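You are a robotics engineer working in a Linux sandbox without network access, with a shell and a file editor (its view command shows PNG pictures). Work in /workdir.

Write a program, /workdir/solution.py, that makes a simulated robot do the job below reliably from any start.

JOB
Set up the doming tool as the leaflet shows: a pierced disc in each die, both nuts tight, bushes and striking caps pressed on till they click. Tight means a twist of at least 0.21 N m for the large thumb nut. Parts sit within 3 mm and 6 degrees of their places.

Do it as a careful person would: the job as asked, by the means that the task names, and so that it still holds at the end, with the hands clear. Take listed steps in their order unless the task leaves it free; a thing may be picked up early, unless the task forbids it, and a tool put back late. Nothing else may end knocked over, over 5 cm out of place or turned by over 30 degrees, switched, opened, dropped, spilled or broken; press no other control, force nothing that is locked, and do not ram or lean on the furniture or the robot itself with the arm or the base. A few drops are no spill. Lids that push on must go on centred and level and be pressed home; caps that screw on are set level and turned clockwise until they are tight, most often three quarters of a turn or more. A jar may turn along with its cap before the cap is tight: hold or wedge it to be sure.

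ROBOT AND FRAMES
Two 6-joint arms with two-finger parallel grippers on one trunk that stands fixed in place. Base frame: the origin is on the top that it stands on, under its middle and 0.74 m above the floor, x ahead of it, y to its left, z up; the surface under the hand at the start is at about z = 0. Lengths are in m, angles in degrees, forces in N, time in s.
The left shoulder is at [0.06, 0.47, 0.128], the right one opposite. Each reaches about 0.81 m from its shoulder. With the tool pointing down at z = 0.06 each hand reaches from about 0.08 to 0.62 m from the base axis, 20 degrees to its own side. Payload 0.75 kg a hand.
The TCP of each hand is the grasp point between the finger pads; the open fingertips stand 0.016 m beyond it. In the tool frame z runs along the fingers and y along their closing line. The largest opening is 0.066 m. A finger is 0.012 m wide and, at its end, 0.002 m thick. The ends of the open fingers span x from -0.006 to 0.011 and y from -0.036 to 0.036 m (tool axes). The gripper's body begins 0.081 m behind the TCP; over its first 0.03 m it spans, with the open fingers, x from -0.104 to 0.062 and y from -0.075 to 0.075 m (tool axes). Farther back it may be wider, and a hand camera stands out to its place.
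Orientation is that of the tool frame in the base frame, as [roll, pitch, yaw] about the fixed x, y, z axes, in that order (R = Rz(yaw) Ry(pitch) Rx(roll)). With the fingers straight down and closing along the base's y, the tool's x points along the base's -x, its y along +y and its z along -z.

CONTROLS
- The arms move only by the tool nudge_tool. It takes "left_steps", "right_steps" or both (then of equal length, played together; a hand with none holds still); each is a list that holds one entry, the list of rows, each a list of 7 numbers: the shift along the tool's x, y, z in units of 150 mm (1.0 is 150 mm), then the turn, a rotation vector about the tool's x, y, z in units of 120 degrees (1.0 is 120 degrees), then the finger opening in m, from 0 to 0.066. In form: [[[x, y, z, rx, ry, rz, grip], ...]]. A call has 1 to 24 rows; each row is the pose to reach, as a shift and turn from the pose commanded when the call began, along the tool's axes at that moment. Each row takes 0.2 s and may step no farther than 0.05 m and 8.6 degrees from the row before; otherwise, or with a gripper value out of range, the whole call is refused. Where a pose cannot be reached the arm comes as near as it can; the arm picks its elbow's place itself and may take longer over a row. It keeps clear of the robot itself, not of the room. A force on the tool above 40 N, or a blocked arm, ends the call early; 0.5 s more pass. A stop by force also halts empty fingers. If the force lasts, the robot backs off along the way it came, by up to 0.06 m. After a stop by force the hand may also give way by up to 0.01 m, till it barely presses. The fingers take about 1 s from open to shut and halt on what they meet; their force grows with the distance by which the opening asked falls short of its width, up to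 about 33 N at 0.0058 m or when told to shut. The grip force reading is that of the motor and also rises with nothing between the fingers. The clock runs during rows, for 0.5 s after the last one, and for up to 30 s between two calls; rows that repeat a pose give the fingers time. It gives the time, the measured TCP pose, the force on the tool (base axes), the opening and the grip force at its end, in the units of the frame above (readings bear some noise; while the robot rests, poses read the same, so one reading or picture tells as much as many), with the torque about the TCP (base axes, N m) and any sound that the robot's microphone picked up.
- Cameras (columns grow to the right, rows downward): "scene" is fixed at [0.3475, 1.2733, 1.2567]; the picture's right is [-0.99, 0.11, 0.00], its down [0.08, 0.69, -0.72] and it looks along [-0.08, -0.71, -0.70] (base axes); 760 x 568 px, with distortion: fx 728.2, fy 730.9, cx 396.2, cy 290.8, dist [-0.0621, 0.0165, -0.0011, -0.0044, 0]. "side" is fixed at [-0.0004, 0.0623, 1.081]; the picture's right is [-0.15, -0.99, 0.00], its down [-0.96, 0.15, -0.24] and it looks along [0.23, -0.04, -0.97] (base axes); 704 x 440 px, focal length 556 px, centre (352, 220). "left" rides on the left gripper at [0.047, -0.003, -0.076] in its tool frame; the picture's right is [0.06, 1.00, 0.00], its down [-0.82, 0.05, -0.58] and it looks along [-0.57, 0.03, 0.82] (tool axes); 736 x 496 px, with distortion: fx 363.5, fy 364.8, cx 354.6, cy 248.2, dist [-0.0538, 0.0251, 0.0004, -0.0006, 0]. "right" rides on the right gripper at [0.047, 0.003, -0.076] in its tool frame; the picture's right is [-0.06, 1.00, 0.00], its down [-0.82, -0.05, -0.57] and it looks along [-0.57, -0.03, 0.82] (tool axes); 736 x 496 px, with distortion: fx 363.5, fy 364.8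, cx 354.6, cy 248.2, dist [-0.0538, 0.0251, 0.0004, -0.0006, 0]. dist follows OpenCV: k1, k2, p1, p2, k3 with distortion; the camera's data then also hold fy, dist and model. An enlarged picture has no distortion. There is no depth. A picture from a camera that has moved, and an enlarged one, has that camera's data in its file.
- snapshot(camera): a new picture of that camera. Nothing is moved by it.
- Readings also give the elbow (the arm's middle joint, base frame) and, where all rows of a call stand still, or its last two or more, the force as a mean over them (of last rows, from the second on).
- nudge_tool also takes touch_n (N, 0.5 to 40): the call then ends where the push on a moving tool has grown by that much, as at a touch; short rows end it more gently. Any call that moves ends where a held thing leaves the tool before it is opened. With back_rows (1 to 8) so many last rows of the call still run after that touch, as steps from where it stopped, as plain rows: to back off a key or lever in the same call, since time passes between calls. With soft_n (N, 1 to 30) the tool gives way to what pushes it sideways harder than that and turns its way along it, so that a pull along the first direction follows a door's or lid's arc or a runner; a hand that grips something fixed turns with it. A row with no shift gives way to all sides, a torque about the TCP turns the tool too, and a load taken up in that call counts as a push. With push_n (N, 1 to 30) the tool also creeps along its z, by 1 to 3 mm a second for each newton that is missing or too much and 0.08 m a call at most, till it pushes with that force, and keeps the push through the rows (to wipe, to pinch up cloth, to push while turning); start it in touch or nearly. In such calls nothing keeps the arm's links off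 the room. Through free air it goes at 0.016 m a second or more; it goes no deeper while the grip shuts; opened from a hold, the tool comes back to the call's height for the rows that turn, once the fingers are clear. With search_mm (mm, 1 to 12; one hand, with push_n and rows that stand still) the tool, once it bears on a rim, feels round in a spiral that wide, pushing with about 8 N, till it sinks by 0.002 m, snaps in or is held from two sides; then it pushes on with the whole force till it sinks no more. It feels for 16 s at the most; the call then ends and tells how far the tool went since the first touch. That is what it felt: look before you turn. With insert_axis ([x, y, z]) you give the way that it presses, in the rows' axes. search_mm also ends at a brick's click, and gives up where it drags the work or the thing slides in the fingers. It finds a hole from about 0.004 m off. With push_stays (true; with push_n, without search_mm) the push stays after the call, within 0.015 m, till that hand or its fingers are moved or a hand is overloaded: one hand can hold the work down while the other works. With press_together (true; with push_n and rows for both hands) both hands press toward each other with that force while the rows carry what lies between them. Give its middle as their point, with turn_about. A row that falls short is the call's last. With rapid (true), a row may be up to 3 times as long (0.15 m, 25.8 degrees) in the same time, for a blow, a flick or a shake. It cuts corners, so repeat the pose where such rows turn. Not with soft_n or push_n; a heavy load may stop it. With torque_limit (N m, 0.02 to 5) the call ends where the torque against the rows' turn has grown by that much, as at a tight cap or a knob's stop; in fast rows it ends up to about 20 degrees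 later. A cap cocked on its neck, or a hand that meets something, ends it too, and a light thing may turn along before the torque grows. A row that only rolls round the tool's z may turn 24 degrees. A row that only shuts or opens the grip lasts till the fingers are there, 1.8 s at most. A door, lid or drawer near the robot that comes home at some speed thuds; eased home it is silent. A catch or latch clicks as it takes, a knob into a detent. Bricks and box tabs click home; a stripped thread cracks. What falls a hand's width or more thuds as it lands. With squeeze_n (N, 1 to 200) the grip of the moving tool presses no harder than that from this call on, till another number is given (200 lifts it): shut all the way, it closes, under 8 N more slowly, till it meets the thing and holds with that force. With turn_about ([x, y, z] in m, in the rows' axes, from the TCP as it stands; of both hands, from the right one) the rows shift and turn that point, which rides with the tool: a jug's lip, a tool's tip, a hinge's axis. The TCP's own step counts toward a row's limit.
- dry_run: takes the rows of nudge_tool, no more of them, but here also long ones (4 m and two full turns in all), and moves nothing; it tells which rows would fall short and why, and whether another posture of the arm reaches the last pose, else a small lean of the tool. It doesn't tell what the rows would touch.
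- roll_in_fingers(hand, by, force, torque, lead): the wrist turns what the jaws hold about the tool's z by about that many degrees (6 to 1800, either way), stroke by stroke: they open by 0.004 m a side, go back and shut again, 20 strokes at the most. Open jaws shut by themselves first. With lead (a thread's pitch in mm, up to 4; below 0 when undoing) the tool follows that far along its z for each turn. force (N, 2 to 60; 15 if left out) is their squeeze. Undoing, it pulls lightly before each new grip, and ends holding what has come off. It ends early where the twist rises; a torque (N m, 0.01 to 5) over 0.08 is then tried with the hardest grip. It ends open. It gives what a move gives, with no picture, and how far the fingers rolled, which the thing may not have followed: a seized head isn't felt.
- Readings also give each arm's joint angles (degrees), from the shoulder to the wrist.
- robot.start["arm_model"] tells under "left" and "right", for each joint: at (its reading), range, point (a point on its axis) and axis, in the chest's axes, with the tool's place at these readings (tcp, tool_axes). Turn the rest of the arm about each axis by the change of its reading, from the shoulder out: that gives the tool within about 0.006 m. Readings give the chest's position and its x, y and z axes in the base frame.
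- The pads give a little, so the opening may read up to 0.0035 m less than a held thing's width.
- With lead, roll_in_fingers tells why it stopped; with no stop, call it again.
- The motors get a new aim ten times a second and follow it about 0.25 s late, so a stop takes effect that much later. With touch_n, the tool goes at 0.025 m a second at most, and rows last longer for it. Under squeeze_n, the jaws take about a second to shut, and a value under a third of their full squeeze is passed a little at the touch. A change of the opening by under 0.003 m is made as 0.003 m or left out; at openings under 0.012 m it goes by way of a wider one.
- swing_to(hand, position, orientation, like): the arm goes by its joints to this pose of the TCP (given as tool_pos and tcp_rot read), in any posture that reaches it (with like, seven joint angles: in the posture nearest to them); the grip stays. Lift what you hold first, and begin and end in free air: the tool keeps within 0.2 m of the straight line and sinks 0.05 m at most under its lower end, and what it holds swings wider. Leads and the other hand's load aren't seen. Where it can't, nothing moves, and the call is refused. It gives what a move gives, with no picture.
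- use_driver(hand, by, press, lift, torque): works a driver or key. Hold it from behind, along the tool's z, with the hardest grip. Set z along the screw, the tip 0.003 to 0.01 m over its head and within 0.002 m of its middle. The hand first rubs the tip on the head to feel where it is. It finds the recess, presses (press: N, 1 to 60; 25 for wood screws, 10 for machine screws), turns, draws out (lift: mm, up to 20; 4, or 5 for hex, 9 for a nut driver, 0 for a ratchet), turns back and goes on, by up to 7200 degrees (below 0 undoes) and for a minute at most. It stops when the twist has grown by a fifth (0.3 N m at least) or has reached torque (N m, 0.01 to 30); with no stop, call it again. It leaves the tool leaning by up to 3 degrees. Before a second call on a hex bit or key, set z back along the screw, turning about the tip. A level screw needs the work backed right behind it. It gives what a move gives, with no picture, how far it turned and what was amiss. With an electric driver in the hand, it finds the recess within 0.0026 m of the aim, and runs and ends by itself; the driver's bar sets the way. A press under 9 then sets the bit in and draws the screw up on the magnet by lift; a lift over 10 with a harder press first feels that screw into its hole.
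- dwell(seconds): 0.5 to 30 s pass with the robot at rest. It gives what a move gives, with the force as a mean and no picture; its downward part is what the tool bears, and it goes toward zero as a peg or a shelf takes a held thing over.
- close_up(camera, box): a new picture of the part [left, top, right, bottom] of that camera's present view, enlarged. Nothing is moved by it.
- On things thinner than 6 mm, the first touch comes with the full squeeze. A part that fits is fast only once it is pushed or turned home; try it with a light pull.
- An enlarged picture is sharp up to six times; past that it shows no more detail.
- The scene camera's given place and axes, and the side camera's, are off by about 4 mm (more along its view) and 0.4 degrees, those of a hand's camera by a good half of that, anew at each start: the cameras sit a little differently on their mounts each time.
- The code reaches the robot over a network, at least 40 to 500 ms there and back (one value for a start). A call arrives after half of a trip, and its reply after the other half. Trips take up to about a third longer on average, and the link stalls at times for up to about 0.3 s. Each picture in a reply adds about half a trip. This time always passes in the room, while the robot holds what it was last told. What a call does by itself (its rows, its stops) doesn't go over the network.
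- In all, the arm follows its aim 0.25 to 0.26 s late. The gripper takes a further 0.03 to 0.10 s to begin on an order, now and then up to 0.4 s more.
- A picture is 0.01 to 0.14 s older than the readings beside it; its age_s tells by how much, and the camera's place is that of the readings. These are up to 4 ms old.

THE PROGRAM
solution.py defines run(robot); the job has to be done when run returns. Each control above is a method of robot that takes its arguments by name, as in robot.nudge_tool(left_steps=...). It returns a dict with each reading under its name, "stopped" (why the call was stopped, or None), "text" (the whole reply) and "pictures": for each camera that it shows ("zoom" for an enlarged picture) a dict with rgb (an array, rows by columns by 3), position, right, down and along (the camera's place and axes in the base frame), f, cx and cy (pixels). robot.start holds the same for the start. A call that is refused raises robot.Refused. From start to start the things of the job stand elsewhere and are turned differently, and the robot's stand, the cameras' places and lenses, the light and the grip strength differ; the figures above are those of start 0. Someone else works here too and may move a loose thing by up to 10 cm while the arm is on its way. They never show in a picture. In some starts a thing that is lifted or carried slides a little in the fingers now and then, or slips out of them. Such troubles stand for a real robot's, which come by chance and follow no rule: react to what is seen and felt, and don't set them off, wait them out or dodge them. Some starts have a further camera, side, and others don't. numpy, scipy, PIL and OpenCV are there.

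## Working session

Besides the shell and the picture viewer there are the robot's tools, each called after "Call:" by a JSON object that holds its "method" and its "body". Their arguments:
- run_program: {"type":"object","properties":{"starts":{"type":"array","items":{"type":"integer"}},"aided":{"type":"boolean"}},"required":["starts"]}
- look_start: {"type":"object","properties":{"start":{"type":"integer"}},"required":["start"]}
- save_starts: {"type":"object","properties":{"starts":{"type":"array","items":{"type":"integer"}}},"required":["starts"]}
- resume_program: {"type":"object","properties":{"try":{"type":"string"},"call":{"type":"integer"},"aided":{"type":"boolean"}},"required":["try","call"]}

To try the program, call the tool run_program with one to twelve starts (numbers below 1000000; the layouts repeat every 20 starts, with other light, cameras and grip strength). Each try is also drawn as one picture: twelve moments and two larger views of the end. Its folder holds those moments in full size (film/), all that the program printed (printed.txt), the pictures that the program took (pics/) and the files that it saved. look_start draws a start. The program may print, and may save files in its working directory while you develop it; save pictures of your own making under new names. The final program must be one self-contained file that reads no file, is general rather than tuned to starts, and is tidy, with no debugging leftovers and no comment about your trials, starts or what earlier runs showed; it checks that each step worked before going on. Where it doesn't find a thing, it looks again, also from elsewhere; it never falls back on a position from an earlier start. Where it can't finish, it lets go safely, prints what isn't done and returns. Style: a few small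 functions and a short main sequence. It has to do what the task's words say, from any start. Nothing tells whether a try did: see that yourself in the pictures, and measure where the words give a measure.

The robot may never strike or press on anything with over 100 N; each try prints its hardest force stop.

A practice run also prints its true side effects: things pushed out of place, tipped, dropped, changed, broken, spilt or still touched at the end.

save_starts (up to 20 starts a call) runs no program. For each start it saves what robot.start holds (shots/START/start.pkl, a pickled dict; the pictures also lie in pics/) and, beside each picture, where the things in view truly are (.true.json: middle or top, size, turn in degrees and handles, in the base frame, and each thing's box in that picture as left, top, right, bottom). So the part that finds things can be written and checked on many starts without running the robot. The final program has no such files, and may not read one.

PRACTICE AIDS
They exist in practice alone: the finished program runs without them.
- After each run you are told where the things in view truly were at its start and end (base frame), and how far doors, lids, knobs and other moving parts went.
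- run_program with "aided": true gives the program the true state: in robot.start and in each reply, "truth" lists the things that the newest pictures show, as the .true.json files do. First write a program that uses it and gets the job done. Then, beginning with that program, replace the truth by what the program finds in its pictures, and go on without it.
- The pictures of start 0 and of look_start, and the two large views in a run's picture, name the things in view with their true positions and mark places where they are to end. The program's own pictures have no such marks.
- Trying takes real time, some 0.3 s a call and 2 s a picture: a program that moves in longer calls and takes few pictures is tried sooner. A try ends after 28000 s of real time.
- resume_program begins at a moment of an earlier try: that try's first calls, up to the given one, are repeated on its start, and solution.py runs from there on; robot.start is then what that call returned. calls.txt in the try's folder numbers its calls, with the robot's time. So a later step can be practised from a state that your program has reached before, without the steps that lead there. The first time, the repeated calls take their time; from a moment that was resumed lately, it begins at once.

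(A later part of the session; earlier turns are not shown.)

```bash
    plates = []
    for height, doubt in (0.021, spread(4, 2, 1, 3)), (0.008, spread(5, 8, 6, 3)):
        plate = find_slab(pictures, "plate", y_range, np.arange(0, 180, 4) * DEG, height)
        for reaches in (12, 8), (8, 5), (3, 2):
            plate.frame, plate.score = fit(pictures, plate.shape, plate.frame, doubt, reaches=reaches)
        plates += [plate] * int(plate.score > 0.4)
    return apart(plates)


def apart(parts):''')
s=s.replace("def find_plate(pictures, y_range, others):","def find_plate(pictures, y_range):")
open('/workdir/src/60_find.py','w').write(s)
s=open('/workdir/src/70_bench.py').read()
s=s.replace("find_plate(pictures, area[1], self.things())","find_plate(pictures, area[1])")
open('/workdir/src/70_bench.py','w').write(s)
EOF
cat > src/75_plan.py <<'EOF'
# ---------------------------------------------------------------- choosing grasps

# Width, height of the grip above the part's foot, and how far the fingertips reach past it, in mm.
GRIPS = {"die": (55.8, 19, 9), "disc": (40.9, 0.5, 2.5), "sleeve": (23.4, 27, 8), "plate": (57.7, 5, 7),
         "washer": (23.4, 2, 4), "nut": (29.4, 9, 5), "bush": (52.8, 16.5, 4), "punch": (36.1, 48, 8),
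         "cap": (38, 8.5, 5)}
FINGER_LEVELS = [(16, -1.1, 8.8), (10, -3, 11), (2, -6, 13.5), (-8, -10, 16), (-20, -15, 18), (-32, -20, 20),
                 (-45, -25, 23), (-58, -31, 32)]
DETOUR = 2.5
STANDOFF = pose(position=-0.045 * Z)
Leg = namedtuple("Leg", "cost arm part frame tool goal", defaults=(np.inf, None, None, None, None, None))


def hand_points(opening):
    """Points on the hand in the tool's frame, and the room that each of them needs."""
    finger = np.array([(x, y, z) for z, low, high in FINGER_LEVELS for x in np.linspace(low, high, 3)
                       for y in (0, min(26, 2.4 + 0.42 * (16 - z)))])
    boxes = [((-25, 0, 25), np.linspace(-77, 77, 7), (-81, -110)), ((43, 62), (-10, 10), (-81, -102)),
             ((-110, -85, -60), (-30, 0, 30), (-100, -145)), ((-30, 30), (-30, 30), (-140, -170, -200))]
    body = [np.stack(np.meshgrid(*box), -1).reshape(-1, 3) for box in boxes]
    points = np.vstack([*both_fingers(finger, opening), *body]) * MM
    return points, np.interp(points[:, 2], [-0.08, 0.016], [0.008, 0])


def open_for(kind):
    return min(WIDE_OPEN, (GRIPS[kind][0] + 14) * MM)


def lies_flat(bench, part):
    """Whether a thin part lies on something so broad that the fingertips can't reach under its rim."""
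    below = part.middle + round_edge(0, part.shape.radius + MM, -part.shape.height / 2 - 2 * MM, (0, 0))[0]
    covered = np.minimum(distance(below, bench.obstacles(part.middle, part)), below[:, 2]) < MM
    return part.kind in FLAT + ("plate",) and covered.mean() > 0.7


def grasps(bench, part, frame):
    """Poses of the tool in the part's frame, for each pitch that may serve as the part lies."""
    _, height, depth = GRIPS[part.kind]
    lean = np.arccos(np.clip(frame[2, 2], -1, 1)) / DEG
    pitches = [pitch for pitch in range(-140, 141, 10) if abs(abs(pitch) - lean) <= (40 if lean < 20 else 56)]
    pad = np.array([4, 0, 16 - (height - 1.5 if lies_flat(bench, part) else depth)]) * MM
    return [pose(hand_axes(0, pitch * DEG), height * MM * Z) @ pose(position=-pad) for pitch in pitches]


def best_stance(bench, arm, part, frame, grasp, rise):
    """The cost and the tool's pose of the best way to hold the part at this pose, with `rise` of room above it."""
    spins = np.arange(0, 360, 180 if part.kind == "plate" else 15) * DEG
    options = []
    for tool in (frame @ pose(spin) @ grasp for spin in turn(spins[:, None] * Z)):
        if tool[2, 2] < -np.cos(58 * DEG) and abs(tool[2, 1]) < 0.45 and arm.margin(tool) > 0:
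            stops = tool, tool @ STANDOFF, shifted(tool, rise * Z)
            margin = min(map(arm.margin, stops))
            cost = ((tilt(tool) / (30 * DEG)) ** 2 + 8 * tool[2, 1] ** 2 + 1.5 * max(0, 1 - margin / (18 * DEG)) ** 2
                    + 0.3 * (arm.inverse(tool)[5] / np.pi) ** 2)
            options += [(cost, stops)] * int(margin > 0)
    points, room = hand_points(open_for(part.kind))
    bodies, chosen = bench.obstacles(frame[:3, 3], part), (np.inf, None)
    for cost, stops in sorted(options, key=lambda option: option[0]):
        if cost < chosen[0]:
            cloud = np.array([apply(stop, points) for stop in stops])
            gap = np.minimum(distance(cloud, bodies), cloud[..., 2] + MM) - room
            cost += 2 * np.clip(1 - gap[:, room > MM].min() / (8 * MM), 0, 1) ** 2 + 4 * max(0, -gap.min() / MM)
            if cost < chosen[0] and gap.min() > -3 * MM:
                chosen = cost, stops[0]
    return chosen


def ways_to_pick(bench, part):
    ways, frames = [], [part.frame]
    if part.kind in REVERSIBLE:
        frames.append(part.frame @ pose(turn(np.pi * X), part.shape.height * Z))
        frames = [frame for frame in frames if frame[2, 2] > -0.6]
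    for arm, frame in product(bench.arms, frames):
        for grasp in grasps(bench, part, frame):
            cost, tool = best_stance(bench, arm, part, frame, grasp, 0.03)
            ways += [Leg(cost, arm, part, frame, tool)] * (tool is not None)
    return sorted(ways, key=lambda way: way.cost)


def best_leg(bench, ways, goal, rise):
    """Of these ways to pick a part, the best one for setting it down at the goal."""
    chosen = Leg()
    for way in ways:
        if way.cost < chosen.cost:
            cost = way.cost + best_stance(bench, way.arm, way.part, goal, inv(way.frame) @ way.tool, rise)[0]
            chosen = way._replace(cost=cost, goal=goal) if cost < chosen.cost else chosen
    return chosen


def resting_places(bench, part, lying):
    """Poses in which the part can be left on clear table, those first that both arms reach best."""
    spots = table_grid((0.12, bench.far_edge - 0.04), (-0.4, 0.4), 0.006, 0.02).reshape(-1, 3)
    room = distance(spots, [body for thing in bench.things(part) for body in thing.solid] + bench.surroundings)
    room -= part.shape.extent
    cost = np.max([norm(spots - arm.shoulder, axis=1) for arm in bench.arms], 0) - 2 * np.minimum(room, 0.035)
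    chosen, frames = [], []
    for spot in spots[room > 0.005][np.argsort(cost[room > 0.005])] * [1, 1, 0]:
        if len(chosen) < 5 and all(norm(spot - other) > 0.04 for other in chosen):
            chosen.append(spot)
            frames += [pose(position=spot)] * (part.kind != "punch")
            frames += [with_axis(part.shape, unit((arm.shoulder - spot) * [1, 1, 0]), spot + part.shape.radius * Z)
                       for arm in bench.arms if lying]
    return frames


def plan(bench, part, seat, rise):
    """The next leg of the part's way to its seat: straight there, or to a place where it can be gripped anew."""
    ways, frame = ways_to_pick(bench, part), part.frame
    chosen = best_leg(bench, ways, seat, rise)
    for goal in resting_places(bench, part, frame[2, 2] < 0.7 and part.kind not in FLAT):
        if ways and chosen.cost > DETOUR + ways[0].cost:
            leg = best_leg(bench, ways, goal, 0.03)
            if leg.cost + DETOUR < chosen.cost:
                part.frame = goal
                onward = min(best_leg(bench, ways_to_pick(bench, part), seat, rise).cost, 30 - 10 * goal[2, 2])
                part.frame = frame
                chosen = min(chosen, leg._replace(cost=leg.cost + DETOUR + onward), key=lambda each: each.cost)
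    return chosen
EOF
cat > src/80_handle.py <<'EOF'
# ---------------------------------------------------------------- handling

SQUEEZE = {"disc": 4, "washer": 10}
PAD = np.array([4, 0, 10]) * MM


def follow(bench, picture, part):
    """Correct the pose of a part that ought to be at or near its known place."""
    seen = best_pose([picture], part.kind, [part.frame], box_of_shifts(7, 1), bench.things(part), 1, spread(2, 1, 1.5, 2))
    note("check", bench.arm, part, seen.frame, seen.score)
    if seen.score < 0.75:
        raise Setback("it isn't where it should be")
    part.frame = levelled(seen)


def pick(bench, leg):
    """Grip the part as planned, after a close look, and lift it."""
    arm, part, grasp = leg.arm, leg.part, inv(leg.frame) @ leg.tool
    bench.use(arm)
    arm.grip, part.frame = open_for(part.kind), leg.frame
    bench.travel(leg.tool @ STANDOFF)
    bench.loose.remove(part)
    follow(bench, arm.look(), part)
    tool = part.frame @ grasp
    arm.move(tool @ pose(position=-0.02 * Z), shifted(tool, 0.007 * Z), step=0.012)
    arm.settle(tool[:3, 3], tolerance=1.2 * MM)
    if norm((arm.tool - tool)[:3, 3]) > 5 * MM:
        raise Setback("something is in the fingers' way")
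    if lies_flat(bench, part):
        arm.bear_down(3)
    grasp = inv(part.frame) @ arm.tool
    arm.set_grip(0, SQUEEZE.get(part.kind, 200))
    note("grip", arm, part)
    if abs(arm.opening / MM - GRIPS[part.kind][0] + 1.5) > 3.5:
        raise Setback("the fingers missed it")
    bench.held, bench.grasp = part, shifted(grasp, grasp[:3, 1] * (grasp[:3, 1] @ -grasp[:3, 3]))
    arm.move(shifted(arm.tool, 0.03 * Z), step=0.01)


def see_in_hand(bench, picture):
    """Correct the known grasp from the picture, allowing for a part that has slid or swung in the fingers."""
    part, tool = bench.held, bench.arm.tool
    if bench.arm.opening < 0.7 * GRIPS[part.kind][0] * MM:
        raise Setback("it has slipped out")
    rivals = []
    for swings, slides, doubt in (([0], [0], (1, 0.3, 0.4, 0.3, 0.8, 0.3)),
                                  (range(-24, 25, 4), range(-4, 11), (1.5, 0.5, 1.5, 1, 3, 1))):
        frames = [tool @ pose(turn(swing * DEG * Y), PAD) @ shifted(inv(bench.grasp), -PAD) for swing in swings]
        shifts = np.array([(x, 0, z) for x in range(-6, 7) for z in slides]) * MM @ tool[:3, :3].T
        doubt = np.kron(np.eye(2), tool[:3, :3]) * doubt * np.repeat([MM, DEG], 3)
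        rivals.append(best_pose([picture], part.kind, frames, shifts, (), 3, doubt))
    seen = rivals[int(rivals[1].score > 1.15 * rivals[0].score + 0.05)]
    note("hand", bench.arm, part, seen.frame, rivals)
    part.frame, bench.grasp = seen.frame, inv(seen.frame) @ tool


def stance(bench, goal, rise):
    """The best pose of the tool for holding its part at the goal."""
    _, tool = best_stance(bench, bench.arm, bench.held, goal, bench.grasp, rise)
    if tool is None:
        raise Setback("it can't be set down as it is held")
    return tool


def aligned(bench, goal, tool):
    """The tool's pose that holds its part at the goal, turned as nearly like this pose as may be."""
    across = goal[:3, :3].T @ tool[:3, 1]
    spin = np.arctan2(across[1], across[0]) - np.arctan2(bench.grasp[1, 1], bench.grasp[0, 1])
    if bench.held.kind == "plate":
        spin = np.pi * round(spin / np.pi)
    return goal @ pose(turn(spin * Z)) @ bench.grasp


def line_up(bench, find_goal, entry):
    """Hold the part just over its goal, and correct by sight till two looks agree. Returns the goal."""
    arm, tool = bench.arm, stance(bench, find_goal(None), entry + 0.01)
    bench.travel(shifted(tool, (entry + 0.016) * Z))
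    for looks in range(5):
        picture, before = arm.look(), tool
        see_in_hand(bench, picture)
        goal = find_goal(picture)
        tool = aligned(bench, goal, tool)
        change = norm((tool - before)[:3, 3]) + 0.04 * norm((tool - before)[:3, 2])
        if looks and change < 2 * MM:
            break
        if change > 8 * MM:
            tool = stance(bench, goal, entry + 0.01)
            bench.travel(shifted(tool, (entry + 0.016) * Z))
        else:
            arm.move(shifted(tool, (entry + 0.008) * Z), step=0.006)
    return goal


def lower(bench, place, entry):
    """Let the held part down, gently where it enters. Returns how far above its place it comes to a stop."""
    arm, foot = bench.arm, inv(bench.grasp)[:3, 3]
    arm.settle(place + (entry + 0.003) * Z, foot)
    height, stalls = (apply(arm.tool, foot) - place)[2], 0
    while stalls < 2 and height > 0.5 * MM:
        note("lower", arm, None, place, foot)
        step = (4 + 3 * stalls) * MM if height > entry - 4 * MM or stalls else 14 * MM
        arm.creep(place + max(height - step, -(1 + 3 * stalls) * MM) * Z, foot, free=False)
        before, height = height, (apply(arm.tool, foot) - place)[2]
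        stalls = stalls + 1 if before - height < MM else 0
    note("lowered", arm, None, place, foot)
    return height


def release(bench):
    """Take the load off the hand, open it and draw it back."""
    arm, tool = bench.arm, bench.arm.tool
    arm.move(tool, free=False)
    arm.set_grip(arm.opening + 0.012)
    bench.held = None
    arm.move(within_reach(arm, tool @ STANDOFF), step=0.015)


def set_down(bench, goal):
    """Leave the held part on the table at this pose, and see where it comes to rest."""
    part = bench.held
    line_up(bench, lambda picture: goal, 0)
    lower(bench, goal[:3, 3], 0)
    release(bench)
    part.frame = goal
    follow(bench, bench.arm.look(), part)
    bench.loose.append(part)


def insert(bench, step, x):
    """Bring the held part down into its seat, with a new look and a slightly other aim if it stays on the rim."""
    def find_goal(picture):
        if picture and not bench.see_assembly([picture]):
            bench.look_again(bench.assembly[0].frame[1, 3])
        return bench.place(x, step.release)

    entry = (step.entry - step.release) * MM
    for aside in 0, 0, 1.3 * MM, -1.3 * MM:
        place = line_up(bench, find_goal, entry)[:3, 3]
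        if lower(bench, place + aside * unit(bench.arm.tool[:3, 0] * [1, 1, 0]), entry) < 3.5 * MM:
            return
    raise Setback("it doesn't go in")


def check_seat(bench, pictures, step, x):
    """Add a part to the assembly if the pictures show it in its seat."""
    frames = [bench.place(x, step.seat - share * step.travel) for share in np.linspace(0, 1, 1 + int(step.travel))]
    seen = best_pose(pictures, step.kind, frames, box_of_shifts(3, 1), bench.things(), 1, spread(1, 1, 1.5, 1))
    off = min(norm((seen.frame - frame)[:3, 3]) for frame in frames)
    note("seat", bench.arm, Thing(step.kind, frames[0]), seen.frame, seen.score)
    if seen.score > 0.75 and off < 3 * MM and tilt(seen.frame) < 5 * DEG:
        bench.assembly.append(Thing(step.kind, min(frames, key=lambda frame: norm((seen.frame - frame)[:3, 3]))))
        return bench.assembly[-1]
EOF
cat > src/85_fasten.py <<'EOF'
# ---------------------------------------------------------------- fastening

STROKE = 140 * DEG
NUT_GRIP = np.array([1.2, 0, 20]) * MM
PRESS_TIPS = np.array([6, 0, 16.6]) * MM
PRESS_SPANS = {"bush": 0.044, "cap": 0.012}


def hover_upright(bench, point, wrist, opening):
    """Bring the hand that best reaches this point over it, fingers straight down, with this wrist angle."""
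    def over(arm):
        return pose(hand_axes(arm.inverse(pose(hand_axes(0), point))[0] - wrist), point)

    bench.use(max(bench.arms, key=lambda arm: min(arm.margin(over(arm)), 15 * DEG) + 3 * DEG * (arm is bench.arm)))
    bench.arm.grip = opening
    bench.travel(over(bench.arm))
    return bench.arm


def see_nut(bench, nut):
    seen = best_pose([bench.arm.look()], "nut", [nut.frame], box_of_shifts(3, 1, np.arange(-3, 2)), bench.things(nut),
                     1, spread(1, 2, 0.5))
    note("check", bench.arm, nut, seen.frame, seen.score)
    if seen.score < 0.65:
        raise Setback("it isn't on its post")
    nut.frame = pose(nut.frame[:3, :3], seen.frame[:3, 3])


def screw_down(arm, nut, lean_on):
    """One clockwise stroke. Returns the twist that the nut then resists; the fingers end open."""
    arm.settle(nut.frame[:3, 3], NUT_GRIP)
    arm.set_grip(0)
    arm.bear_down(lean_on)
    arm.roll(STROKE - arm.aim[5], 12 * DEG, torque_limit=0.2)
    twists = [0]
    if arm.stopped:
        for _ in range(3):
            arm.roll(3 * DEG)
            twists.append(-arm.tool[:3, 2] @ arm.torque)
    else:
        arm.bear_down(-lean_on)
    note("stroke", arm, nut, None, twists)
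    arm.set_grip(open_for("nut"))
    return np.mean(twists[-2:])


def tighten(bench, nut, home):
    """Turn the nut down its post, stroke by stroke, till it sits on the washer and resists a full twist."""
    arm, twist = hover_upright(bench, nut.frame[:3, 3] + 0.04 * Z, -STROKE, open_for("nut")), 0
    for _ in range(14):
        see_nut(bench, nut)
        gap = nut.frame[2, 3] - home[2, 3]
        if twist > 0.38 and gap < 2 * MM:
            return
        twist = screw_down(arm, nut, 3 * (gap > 5 * MM))
        arm.move(aligned_upright(arm.tool, nut.frame[:3, 3] + 0.032 * Z), step=0.012)
        arm.roll(-STROKE - arm.aim[5])
    raise Setback("it doesn't get tight")


def aligned_upright(tool, point):
    return pose(hand_axes(np.arctan2(tool[1, 0], tool[0, 0]) + np.pi), point)


def press(bench, part, home):
    """Press the part home with the fingertips till it clicks, or till it is home under the hardest press."""
    top = (part.shape.height - 0.0005) * Z
    arm = hover_upright(bench, part.frame[:3, 3] + top + 0.04 * Z, 0, PRESS_SPANS[part.kind])
    follow(bench, arm.look(), part)
    place, tool = part.frame[:3, 3] + top, arm.tool
    arm.move(shifted(tool, place + 0.01 * Z - apply(tool, PRESS_TIPS)), step=0.012)
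    arm.settle(place + 0.004 * Z, PRESS_TIPS)
    arm.creep(place - 0.002 * Z, PRESS_TIPS, free=False)
    for _ in range(9):
        note("press", arm, None, place, PRESS_TIPS)
        if clicked(bench) or norm(arm.force) > 32:
            break
        arm.bear_down(4)
    gap = apply(arm.tool, PRESS_TIPS)[2] - home[2, 3] - top[2]
    pressed_hard = arm.force[2] > 28 and gap < 1.2 * MM
    arm.move(shifted(arm.tool, 0.04 * Z), step=0.015)
    if not clicked(bench) and not pressed_hard:
        raise Setback("it hasn't clicked")


def clicked(bench):
    return any(word in arm.heard for arm in bench.arms for word in ("snap", "click"))
EOF
sed -i 's/^NUT_GRIP = np.array(\[1.2, 0, 20\])/NUT_GRIP = np.array([1.2, 0, 20])/' src/85_fasten.py
cat > src/90_main.py <<'EOF'
# ---------------------------------------------------------------- the job

# In the leaflet's order. In mm on the bolster: the seats' x; the height of the part's foot where it enters, where it
# is let go and where it then sits; and how much farther fastening takes it.
Step = namedtuple("Step", "kind xs entry release seat travel fasten", defaults=(0, None))
STEPS = [Step("die", (36, -36), 23.5, 17.5, 17.5),
         Step("disc", (36, -36), 49.7, 49.7, 45.5),
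         Step("sleeve", (98, -98), 91, 17.5, 17.5),
         Step("plate", (0,), 91, 59.7, 59.7),
         Step("washer", (98, -98), 91, 73, 69.7),
         Step("nut", (98, -98), 91, 80.7, 80.7, 7, tighten),
         Step("bush", (36, -36), 69.7, 61.3, 61.3, 1, press),
         Step("punch", (36, -36), 82, 46.4, 46.4),
         Step("cap", (36, -36), 116.1, 109.2, 109.2, 1.2, press)]


def find_one(bench, kind):
    """The loose parts of this kind, after searching the table strip by strip if none is known."""
    left, right = (board.frame[1, 3] for board in bench.fixed[:2])
    for share in 0.5, 0, 1, 0.25, 0.75, -0.25, 1.25, None:
        parts = [part for part in bench.loose if part.kind == kind]
        if parts or share is None:
            return parts
        bench.search(bench.look_again(left + share * (right - left)))


def carry(bench, step, x):
    """Take a part one leg toward its seat. Returns the part once it sits there."""
    seat, rise = bench.place(x, step.release), (step.entry - step.release + 12) * MM
    legs = [plan(bench, part, seat, rise) for part in find_one(bench, step.kind)]
    leg = min(legs, key=lambda each: each.cost, default=Leg())
    note("leg", leg.arm, leg, seat)
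    if not leg.arm:
        bench.loose = [part for part in bench.loose if part.kind != step.kind]
        raise Setback("no part was found that the fingers can take")
    pick(bench, leg)
    if leg.goal is not seat:
        return set_down(bench, leg.goal)
    for arm in bench.arms:
        arm.heard = ""
    insert(bench, step, x)
    release(bench)
    pictures = [bench.arm.look()]
    part = check_seat(bench, pictures, step, x)
    if not part:
        raise Setback("it doesn't sit in its seat")
    bench.see_assembly(pictures)
    return part


def free_hand(bench):
    """Leave on the table what the hand still holds, or else just open it."""
    arm, part = bench.arm, bench.held
    if part and arm.opening > 0.7 * GRIPS[part.kind][0] * MM:
        stances = [(best_stance(bench, arm, part, goal, bench.grasp, 0.03)[0] - 5 * goal[2, 2], goal)
                   for goal in resting_places(bench, part, part.kind not in FLAT)]
        if stances:
            return set_down(bench, min(stances, key=lambda pair: pair[0])[1])
    release(bench)


def recover(bench, step, x):
    """Take stock about the place where the hand met trouble. Returns the part if it sits in its seat after all."""
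    y = bench.arm.tool[1, 3]
    free_hand(bench)
    pictures = bench.look_again(y)
    part = bench.missing(step.kind) and check_seat(bench, pictures, step, x)
    bench.forget_moved(pictures)
    bench.search(pictures)
    return part


def install(bench, step, x):
    """Seat and fasten one part, taking stock and trying anew after each setback."""
    part, trouble = None, None
    for _ in range(12):
        try:
            part = recover(bench, step, x) if trouble else None
            trouble, part = None, part or carry(bench, step, x)
            if part and step.fasten:
                step.fasten(bench, part, bench.place(x, step.seat - step.travel))
                part.frame = bench.place(x, step.seat - step.travel)
            if part:
                return
        except Setback as setback:
            print(f"{step.kind}: {setback}")
            bench.assembly = [thing for thing in bench.assembly if thing is not part]
            trouble = setback
    raise Setback(f"gave up on a {step.kind}")


def withdraw(bench):
    """Let go of what the hand holds and take it clear of the work."""
    for action in [free_hand] * bool(bench.held) + [release] * bool(bench.held) + [Bench.park] * 2:
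        with suppress(Setback):
            action(bench)


def run(robot):
    bench = Bench(robot)
    to_do = [(step, x) for step in STEPS for x in step.xs]
    try:
        bench.survey()
        while to_do:
            install(bench, *to_do[0])
            to_do.pop(0)
    except (Setback, robot.Refused) as reason:
        print(f"Stopped: {reason}. Not done:", ", ".join(step.kind for step, _ in to_do))
    withdraw(bench)
EOF
sed -i 's/^from functools import cached_property/from contextlib import suppress\nfrom functools import cached_property/' src/10_geometry.py
cat > dev/common.py <<'EOF'
import pickle, time, os, json, sys, traceback
np.set_printoptions(precision=1, suppress=True, linewidth=200)
_log=open('log.txt','w',buffering=1); _print=print
def print(*a,**k): _print(*a,file=_log,**k)
class Spy:
    def __init__(s, robot, n=0): s.r=robot; s.n=n; s.start=robot.start; s.Refused=robot.Refused; s.last=None; s.t=0
    def __getattr__(s, k):
        f=getattr(s.r,k)
        def g(**kw):
            s.n+=1; r=f(**kw); s.last=r; s.t=r.get('t',s.t)
            if r.get('stopped') and 'torque grew' not in r['stopped']: print('   STOP',s.n,k,r['stopped'][:110])
            if r.get('heard'): print('   HEARD',s.n,r['heard'])
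            if k=='snapshot': DEV['rgb']=r['pictures'][kw['camera']]['rgb']; DEV['truth']=r.get('truth')
            return r
        return g
DEV=dict(pic=None,k=0,bench=None,spy=None,truth=None,all=[])
_look=Arm.look
def look(self):
    p=DEV['pic']=_look(self); DEV['drawn']=None; p.rgb=DEV['rgb']; p.n=DEV['spy'].n; DEV['all']=DEV['all'][-13:]+[p]; return p
Arm.look=look
def overlay(things, tag, p=None):
    if p is not None and p is not DEV['pic']: DEV['pic']=p; DEV['drawn']=None
    p=DEV['pic']
    if DEV['drawn'] is None:
        DEV['drawn']=(255*(p.rgb/255.)**.7).astype(np.uint8); DEV['drawn']=cv2.resize(DEV['drawn'],None,fx=2,fy=2,interpolation=cv2.INTER_CUBIC); DEV['name']='o%04d_%s.jpg'%(p.n,tag)
    o=DEV['drawn']
    for t,others,col in things:
        P,_=p.outline(t.shape,t.frame,others)
        if len(P):
            for u,v in (p.pixels(apply(inv(p.camera)@t.frame,P))+.5)*2-.5: cv2.circle(o,(int(u*16),int(v*16)),16,col,-1,cv2.LINE_AA,4)
    cv2.imwrite(DEV['name'],o[...,::-1],[1,80])
def f1(v): return '['+' '.join('%.1f'%x for x in v)+']'
def diff(a,b): return '%s%s'%(f1((b[:3,3]-a[:3,3])/MM),f1(turn_vector(b[:3,:3]@a[:3,:3].T)/DEG))
def note(what, arm, part, frame=None, score=None):
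    b=DEV['bench']; head='%4d %4.0fs %s %s %s'%(DEV['spy'].n,DEV['spy'].t,arm.side[0] if arm else '-',getattr(part,'kind',''),what)
    if what in('seat','check'):
        print(head,diff(part.frame,frame),'%.2f'%score); overlay([(Thing(part.kind,frame),b.things(part),(0,255,0))],what+part.kind)
    elif what=='hand':
        g=inv(arm.tool)@frame; g0=inv(b.grasp); print(head,diff(g0,g),'%.2f %.2f'%tuple(r.score for r in score),'SLID' if frame is score[1].frame else ''); overlay([(Thing(part.kind,frame),[],(0,255,0))],what+part.kind)
    elif what=='assembly':
        print(head,diff(part.frame,frame),'%.2f'%score); T=[Thing(t.kind,frame@inv(part.frame)@t.frame) for t in b.assembly]
        overlay([(t,[u for u in T if u is not t]+b.loose+[b.held]*bool(b.held),(255,0,255)) for t in T],what)
    elif what=='grip': print(head,'open %.1f'%(arm.opening/MM),f1((arm.tool[:3,3]-part.frame[:3,3])/MM))
    elif what in('lower','press','lowered'):
        DEV['low']=DEV.get('low','')+' %s%.0f'%(f1((apply(arm.tool,score)-frame)/MM),arm.force[2])
        if what!='lower': print(head,DEV.pop('low'),'%.1f'%(arm.opening/MM))
    elif what=='stroke': print(head,f1((arm.tool[:3,3]-part.frame[:3,3])/MM),round(arm.joints[5]/DEG),f1(np.array(score[1:])*100))
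    elif what=='leg':
        if arm: print(head,part.part.kind,f1(part.part.middle/MM),'lean %.0f'%(np.arccos(np.clip(part.frame[2,2],-1,1))/DEG),'tool %.0f pitch %.0f cost %.1f'%(tilt(part.tool)/DEG,tilt(inv(part.frame)@part.tool)/DEG,part.cost),'' if part.goal is frame else 'STAGE '+f1(part.goal[:3,3]/MM)+f1(part.goal[:3,2]))
    elif what=='found':
        print(head,' '.join('%s%s%s%.2f'%(t.kind[:3],(t.middle/MM).round().astype(int).tolist(),'T%.0f:'%(np.arccos(np.clip(t.frame[2,2],-1,1))/DEG) if t.frame[2,2]<.997 else '',getattr(t,'score',0)) for t in b.loose).replace(', ',','),'MISSING %s'%list(filter(b.missing,PARTS)) if list(filter(b.missing,PARTS)) else '')
        for p in DEV['all'][-(14 if DEV['spy'].n<45 else 6):]: overlay([(t,[],(0,255,0)) for t in b.loose],'found',p)
def save(b,tag):
    st=dict(arms=[{k:v for k,v in a.__dict__.items() if k!='robot'} for a in b.arms],active=b.arms.index(b.arm),done=DEV['done'],**{k:[(t.kind,t.frame) for t in getattr(b,k)] for k in('fixed','loose','assembly')})
    pickle.dump(st,open('ck%04d.pkl'%DEV['spy'].n,'wb')); print('== checkpoint',DEV['spy'].n,tag,time.strftime('%X'))
def begin(robot):
    cfg=json.load(open('/workdir/dev/resume.json')) if robot.start.get('t',0)>0 else None
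    spy=DEV['spy']=Spy(robot,cfg['call'] if cfg else 0); DEV['done']=0
    if not cfg:
        b=DEV['bench']=Bench(spy); b.survey(); save(b,'survey'); return b
    st=pickle.load(open('/workdir/runs/%s/ck%04d.pkl'%(cfg['try'],cfg['call']),'rb')); b=DEV['bench']=Bench.__new__(Bench); b.arms=[]; b.held=b.grasp=None; DEV['done']=st['done']
    for d in st['arms']: a=Arm.__new__(Arm); a.__dict__=d; a.robot=spy; b.arms.append(a)
    b.arm=b.arms[st['active']]
    for k in('fixed','loose','assembly'): setattr(b,k,[Thing(*t) for t in st[k]])
    return b
def run(robot):
    b=begin(robot); todo=[(step,x) for step in STEPS for x in step.xs]
    lim=json.load(open('/workdir/dev/resume.json')).get('upto',99)
    try:
        while DEV['done']<min(len(todo),lim):
            install(b,*todo[DEV['done']]); DEV['done']+=1; save(b,todo[DEV['done']-1][0].kind)
        print('DONE')
    except (Setback,robot.Refused) as e: print('GAVE UP',e)
    withdraw(b)
EOF
echo > dev/full.py; echo '{}' > dev/resume.json; python3 build.py full
python3 - <<'EOF'
s=open('/workdir/tp.py').read()
a=s.index("if __name__")
s=s[:a]+'''if __name__=='__main__':
  for s in map(int,sys.argv[1:]):
    b=bench_of(s); line='%d'%s; t0=time.time()
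    for st in STEPS:
        line+=' | '+st.kind[:3]
        for x in st.xs:
            seat=b.place(x,st.release)
            for _ in range(4):
                leg=min([plan(b,p,seat,(st.entry-st.release+12)*MM) for p in b.loose if p.kind==st.kind],key=lambda l:l.cost)
                if leg.arm is None: line+=' NONE'; part=[p for p in b.loose if p.kind==st.kind][0]; break
                line+=' %s%.0f/%.0f(%.1f)'%(leg.arm.side[0],tilt(leg.tool)/DEG,tilt(inv(leg.frame)@leg.tool)/DEG,leg.cost)
                part=leg.part; part.frame=leg.goal
                if leg.goal is seat: break
                line+='>' if leg.goal[2,2]>.5 else '_'
            part.frame=b.place(x,st.seat-st.travel); b.loose.remove(part); b.assembly.append(part)
    print(line,'%.0fs'%(time.time()-t0),flush=True)
'''
open('/workdir/tp.py','w').write(s)
EOF
cat devlib.py | head -30; export OMP_NUM_THREADS=1 OPENBLAS_NUM_THREADS=1; (python3 tp.py 0 1 2 3 4 5 6 7 8 9 > v/p1.txt 2>&1 & python3 tp.py 10 11 12 13 14 15 16 17 18 19 > v/p2.txt 2>&1; wait); cat v/p1.txt v/p2.txt
```

```text
from core import *
import pickle,glob,time,truth
from sheet import sheet
np.set_printoptions(precision=2,suppress=True,linewidth=200)
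class Fake: pass
def load(s,run='009'):
    f=sorted(glob.glob(f'/workdir/runs/{run}_start{s}/log.pkl'))[-1]
    st,L=pickle.load(open(f,'rb')); r=Fake(); r.start=st
    arms={k:Arm(r,k) for k in('left','right')}; P={k:[] for k in arms}
    for l in L:
        if 'pic' in l and l['tag']!='f':
            a=arms[l['side']]; a.opening=l['opening']; p=Picture(a,l['pic']); p.rgb=l['pic']['rgb']; P[a.side].append(p)
    return arms,P
def dots(o,uv,scale=1,col=(0,255,0)):
    for u,v in (uv+.5)*scale-.5: cv2.circle(o,(int(u*16),int(v*16)),13,col,-1,cv2.LINE_AA,4)
def draw(p,things,scale=1,gamma=0.7,mask=True):
    o=(255*(p.rgb/255.)**gamma).astype(np.uint8)
    if mask: o[p.clear==0,2]=140
    o=cv2.resize(o,None,fx=scale,fy=scale,interpolation=cv2.INTER_CUBIC)
    for t in things:
        P,_=p.outline(t.shape,t.frame,[u for u in things if u is not t])
        if len(P): dots(o,p.pixels(apply(inv(p.camera)@t.frame,P)),scale)
    return o
KIND={'cup die':'die','pierced disc':'disc','post sleeve':'sleeve','thick washer':'washer','large thumb nut':'nut','guide bush':'bush','doming punch':'punch','striking cap':'cap','guide plate':'plate','die bolster':'bolster'}
def calibrated(s,run='00[89]'):
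    import os
    arms,P=load(s,run); f=f'/workdir/v/cal{s}.pkl'; al=P['left']+P['right']
    if not os.path.exists(f):
        B=[calibrate_arm(a,P[k]) for k,a in arms.items()]; join_arms(list(arms.values()),B,al)
        T=[B[0][0],B[1][0],B[0][1]]; q=calibrate_joints(al,T,(4,3,2)); print('cal',s,q)
0 | die l10/10(0.2) l0/0(0.0) | dis l10/10(0.7) l0/0(0.0) | sle l30/30(2.1) l0/0(0.0) | pla r0/0(0.0) | was l20/20(2.7) l0/0(0.0) | nut l30/30(2.1) l0/0(0.0) | bus r0/0(0.0) r10/10(0.2) | pun r0/0(0.0) r5/90(11.1)_ r42/50(6.6) | cap r0/0(0.0) r10/10(0.2) 18s
1 | die l20/20(1.7) l10/10(0.2) | dis l20/20(2.4) l10/10(0.7) | sle l0/0(2.5)> r0/0(0.0) l50/40(5.7) | pla r0/0(0.0) | was r30/30(4.3) l0/0(0.0) | nut r30/30(2.2) l0/0(0.0) | bus r0/0(0.0) r0/0(0.0) | pun r0/0(0.0) r0/0(0.0) | cap r0/0(0.0) r13/10(0.3) 29s
2 | die l10/10(0.5) l20/20(0.9) | dis l10/10(0.7) l20/20(1.7) | sle l10/10(0.5) l30/30(2.4) | pla r0/0(0.0) | was l10/10(0.2) r20/20(1.7) | nut l10/10(0.2) r10/10(0.3) | bus r0/0(0.0) r0/0(0.0) | pun r0/0(0.0) r0/0(0.0) | cap r0/0(0.0) r0/0(0.0) 5s
3 | die l20/20(0.9) l20/20(1.3) | dis l20/20(1.7) l20/20(1.7) | sle r0/0(0.0) l40/50(4.8) | pla r0/0(0.0) | was r10/10(0.2) l20/20(1.4) | nut r10/10(0.9) l20/20(1.0) | bus r0/0(0.0) r10/10(0.3) | pun r0/0(0.0) r0/0(0.0) | cap r0/0(0.2) r17/10(0.5) 16s
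4 | die l20/20(1.5) r30/30(2.1) | dis l20/20(1.9) l20/20(2.3) | sle r10/10(0.2) r10/10(0.6) | pla r0/0(0.0) | was r10/10(0.8) l30/30(4.4) | nut r0/0(0.0) l30/30(2.1) | bus r0/0(0.0) r0/0(0.0) | pun r0/0(0.0) r43/50(5.8) | cap r0/0(0.0) r0/0(0.0) 16s
5 | die l0/0(0.0) l0/0(0.0) | dis l0/0(0.0) l0/0(0.0) | sle l0/0(0.0) l0/0(0.1) | pla r0/0(0.0) | was l0/0(0.0) l0/0(0.1) | nut l0/0(0.0) l0/0(0.1) | bus r0/0(0.0) r0/0(0.0) | pun r0/0(0.2) r0/0(0.0) | cap r10/10(0.2) r0/0(0.0) 5s
6 | die l10/10(0.2) l20/20(1.3) | dis l10/10(0.7) l20/20(2.1) | sle l10/10(0.2) l40/50(7.7) | pla r0/0(0.1) | was l0/0(0.2) r30/30(4.3) | nut l10/10(0.2) l0/0(2.5)> r0/0(0.0) | bus r0/0(0.1) r0/0(0.0) | pun r0/0(0.0) r0/0(0.0) | cap r0/0(0.0) r0/0(0.0) 21s
7 | die l10/10(0.2) l0/0(0.0) | dis l10/10(0.7) l0/0(0.0) | sle l30/30(2.1) l19/50(5.5) | pla r0/0(0.0) | was l30/30(4.3) l0/0(0.0) | nut l30/30(2.1) l0/0(0.0) | bus r0/0(0.0) r0/0(0.0) | pun r0/0(0.0) r41/50(5.7) | cap r0/0(0.0) r0/0(0.0) 25s
8 | die l10/10(0.2) l0/0(0.0) | dis l10/10(0.7) l0/0(0.0) | sle r20/20(1.0) l0/0(0.0) | pla r0/0(0.0) | was l20/20(2.4) l0/0(0.0) | nut r20/20(1.0) l9/10(0.2) | bus r0/0(0.0) r6/10(0.2) | pun r0/0(0.0) r10/80(10.0)_ l43/50(6.6) | cap r0/0(0.0) r0/0(0.0) 15s
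9 | die l0/0(0.0) l0/0(0.0) | dis l0/0(0.0) l0/0(0.0) | sle l0/0(0.0) l40/50(7.0) | pla r0/0(0.1) | was l0/0(0.0) l0/0(0.0) | nut l0/0(0.0) l0/0(0.0) | bus r10/10(0.2) r0/0(0.0) | pun r10/10(0.4) r0/0(0.0) | cap l10/10(0.3) r0/0(0.0) 13s
10 | die r20/20(0.9) l20/20(0.9) | dis r30/30(3.3) l20/20(1.7) | sle r0/0(0.0) l10/10(0.2) | pla r0/0(0.0) | was r10/10(0.7) l10/10(0.2) | nut r10/10(0.2) l10/10(0.2) | bus r0/0(0.0) r0/0(0.0) | pun r0/0(0.0) r0/0(0.0) | cap r0/0(0.0) r8/10(0.3) 16s
11 | die l20/20(0.9) l10/10(0.2) | dis l20/20(1.7) l0/0(0.5) | sle r10/10(0.2) r41/50(4.9) | pla r0/0(0.0) | was r30/30(4.4) l0/0(0.0) | nut r20/20(0.9) l0/0(0.0) | bus r0/0(0.0) r0/0(0.0) | pun r0/0(0.0) r42/50(5.7) | cap r0/0(0.0) r0/0(0.0) 31s
12 | die l20/20(0.9) l0/0(0.1) | dis l20/20(1.7) l0/0(0.2) | sle r20/20(1.0) r22/40(4.5) | pla r0/0(0.0) | was r20/20(1.5) l0/0(0.0) | nut r15/30(1.5) l0/0(0.0) | bus r0/0(0.0) r0/0(0.0) | pun r0/0(0.0) r0/0(0.0) | cap r0/0(0.0) r0/0(0.0) 16s
13 | die r20/20(0.9) l0/0(2.5)> r0/0(0.0) | dis l30/30(3.3) l30/30(3.3) | sle r0/0(0.0) l0/0(2.5)> r0/0(0.0) | pla r0/0(0.0) | was r10/10(0.8) l0/0(6.5)> r0/0(0.0) | nut r0/0(0.0) r20/20(1.5) | bus r0/0(0.0) r0/0(0.0) | pun r0/0(0.0) r0/0(0.0) | cap r0/0(0.0) r0/0(0.0) 19s
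14 | die l0/0(0.0) l4/10(0.2) | dis l0/0(0.0) l0/0(0.0) | sle l0/0(0.0) l0/0(0.0) | pla r0/0(0.0) | was l0/0(0.0) l0/0(0.0) | nut l0/0(0.0) l0/0(0.0) | bus r0/0(0.0) r0/0(0.0) | pun r0/0(0.0) r40/50(4.9) | cap r0/0(0.0) r0/0(0.0) 11s
15 | die l20/20(0.9) l20/20(1.2) | dis l10/10(1.4) l20/20(1.7) | sle l20/20(0.9) l40/50(6.5) | pla r0/0(0.0) | was l20/20(1.3) l20/20(1.9) | nut r20/20(0.9) l20/20(1.8) | bus r0/0(0.1) r0/0(0.0) | pun r0/0(0.0) r0/0(0.0) | cap r0/0(0.0) r0/0(0.0) 16s
16 | die l20/20(0.9) l10/10(0.2) | dis l20/20(1.7) l10/10(0.6) | sle r10/10(0.2) l0/0(0.1) | pla r0/0(0.0) | was r30/30(4.3) l0/0(0.1) | nut r9/10(0.4) l0/0(0.2) | bus r0/0(0.0) r0/0(0.0) | pun r0/0(0.0) r40/50(4.8) | cap r0/0(0.0) r0/0(0.0) 15s
17 | die l10/10(0.6) l20/20(1.2) | dis l10/10(0.8) l20/20(1.7) | sle l10/10(0.3) r10/10(0.3) | pla r0/0(0.0) | was l10/10(0.2) l30/30(4.7) | nut l10/10(0.2) r11/30(1.6) | bus r0/0(0.0) r0/0(0.0) | pun r0/0(0.0) r0/0(0.0) | cap r0/0(0.0) r11/10(0.3) 8s
18 | die l0/0(0.2) l7/10(0.3) | dis l0/0(0.5) l10/10(0.7) | sle l10/10(0.2) l20/20(1.1) | pla r0/0(0.0) | was l10/10(0.2) l20/20(1.4) | nut l10/10(0.2) l20/20(1.0) | bus r0/0(0.0) r0/0(0.0) | pun r0/0(0.0) r0/0(0.0) | cap r0/0(0.0) r0/0(0.0) 4s
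19 | die l10/10(0.2) l0/0(0.2) | dis l10/10(0.7) l0/0(0.4) | sle l20/20(1.0) l50/40(6.9) | pla r0/0(0.0) | was l10/10(1.0) l10/10(0.2) | nut r10/10(0.2) l10/10(0.2) | bus r0/0(0.0) r14/10(0.4) | pun r0/0(0.0) r0/0(0.0) | cap r0/0(0.0) r0/0(0.0) 12s
```

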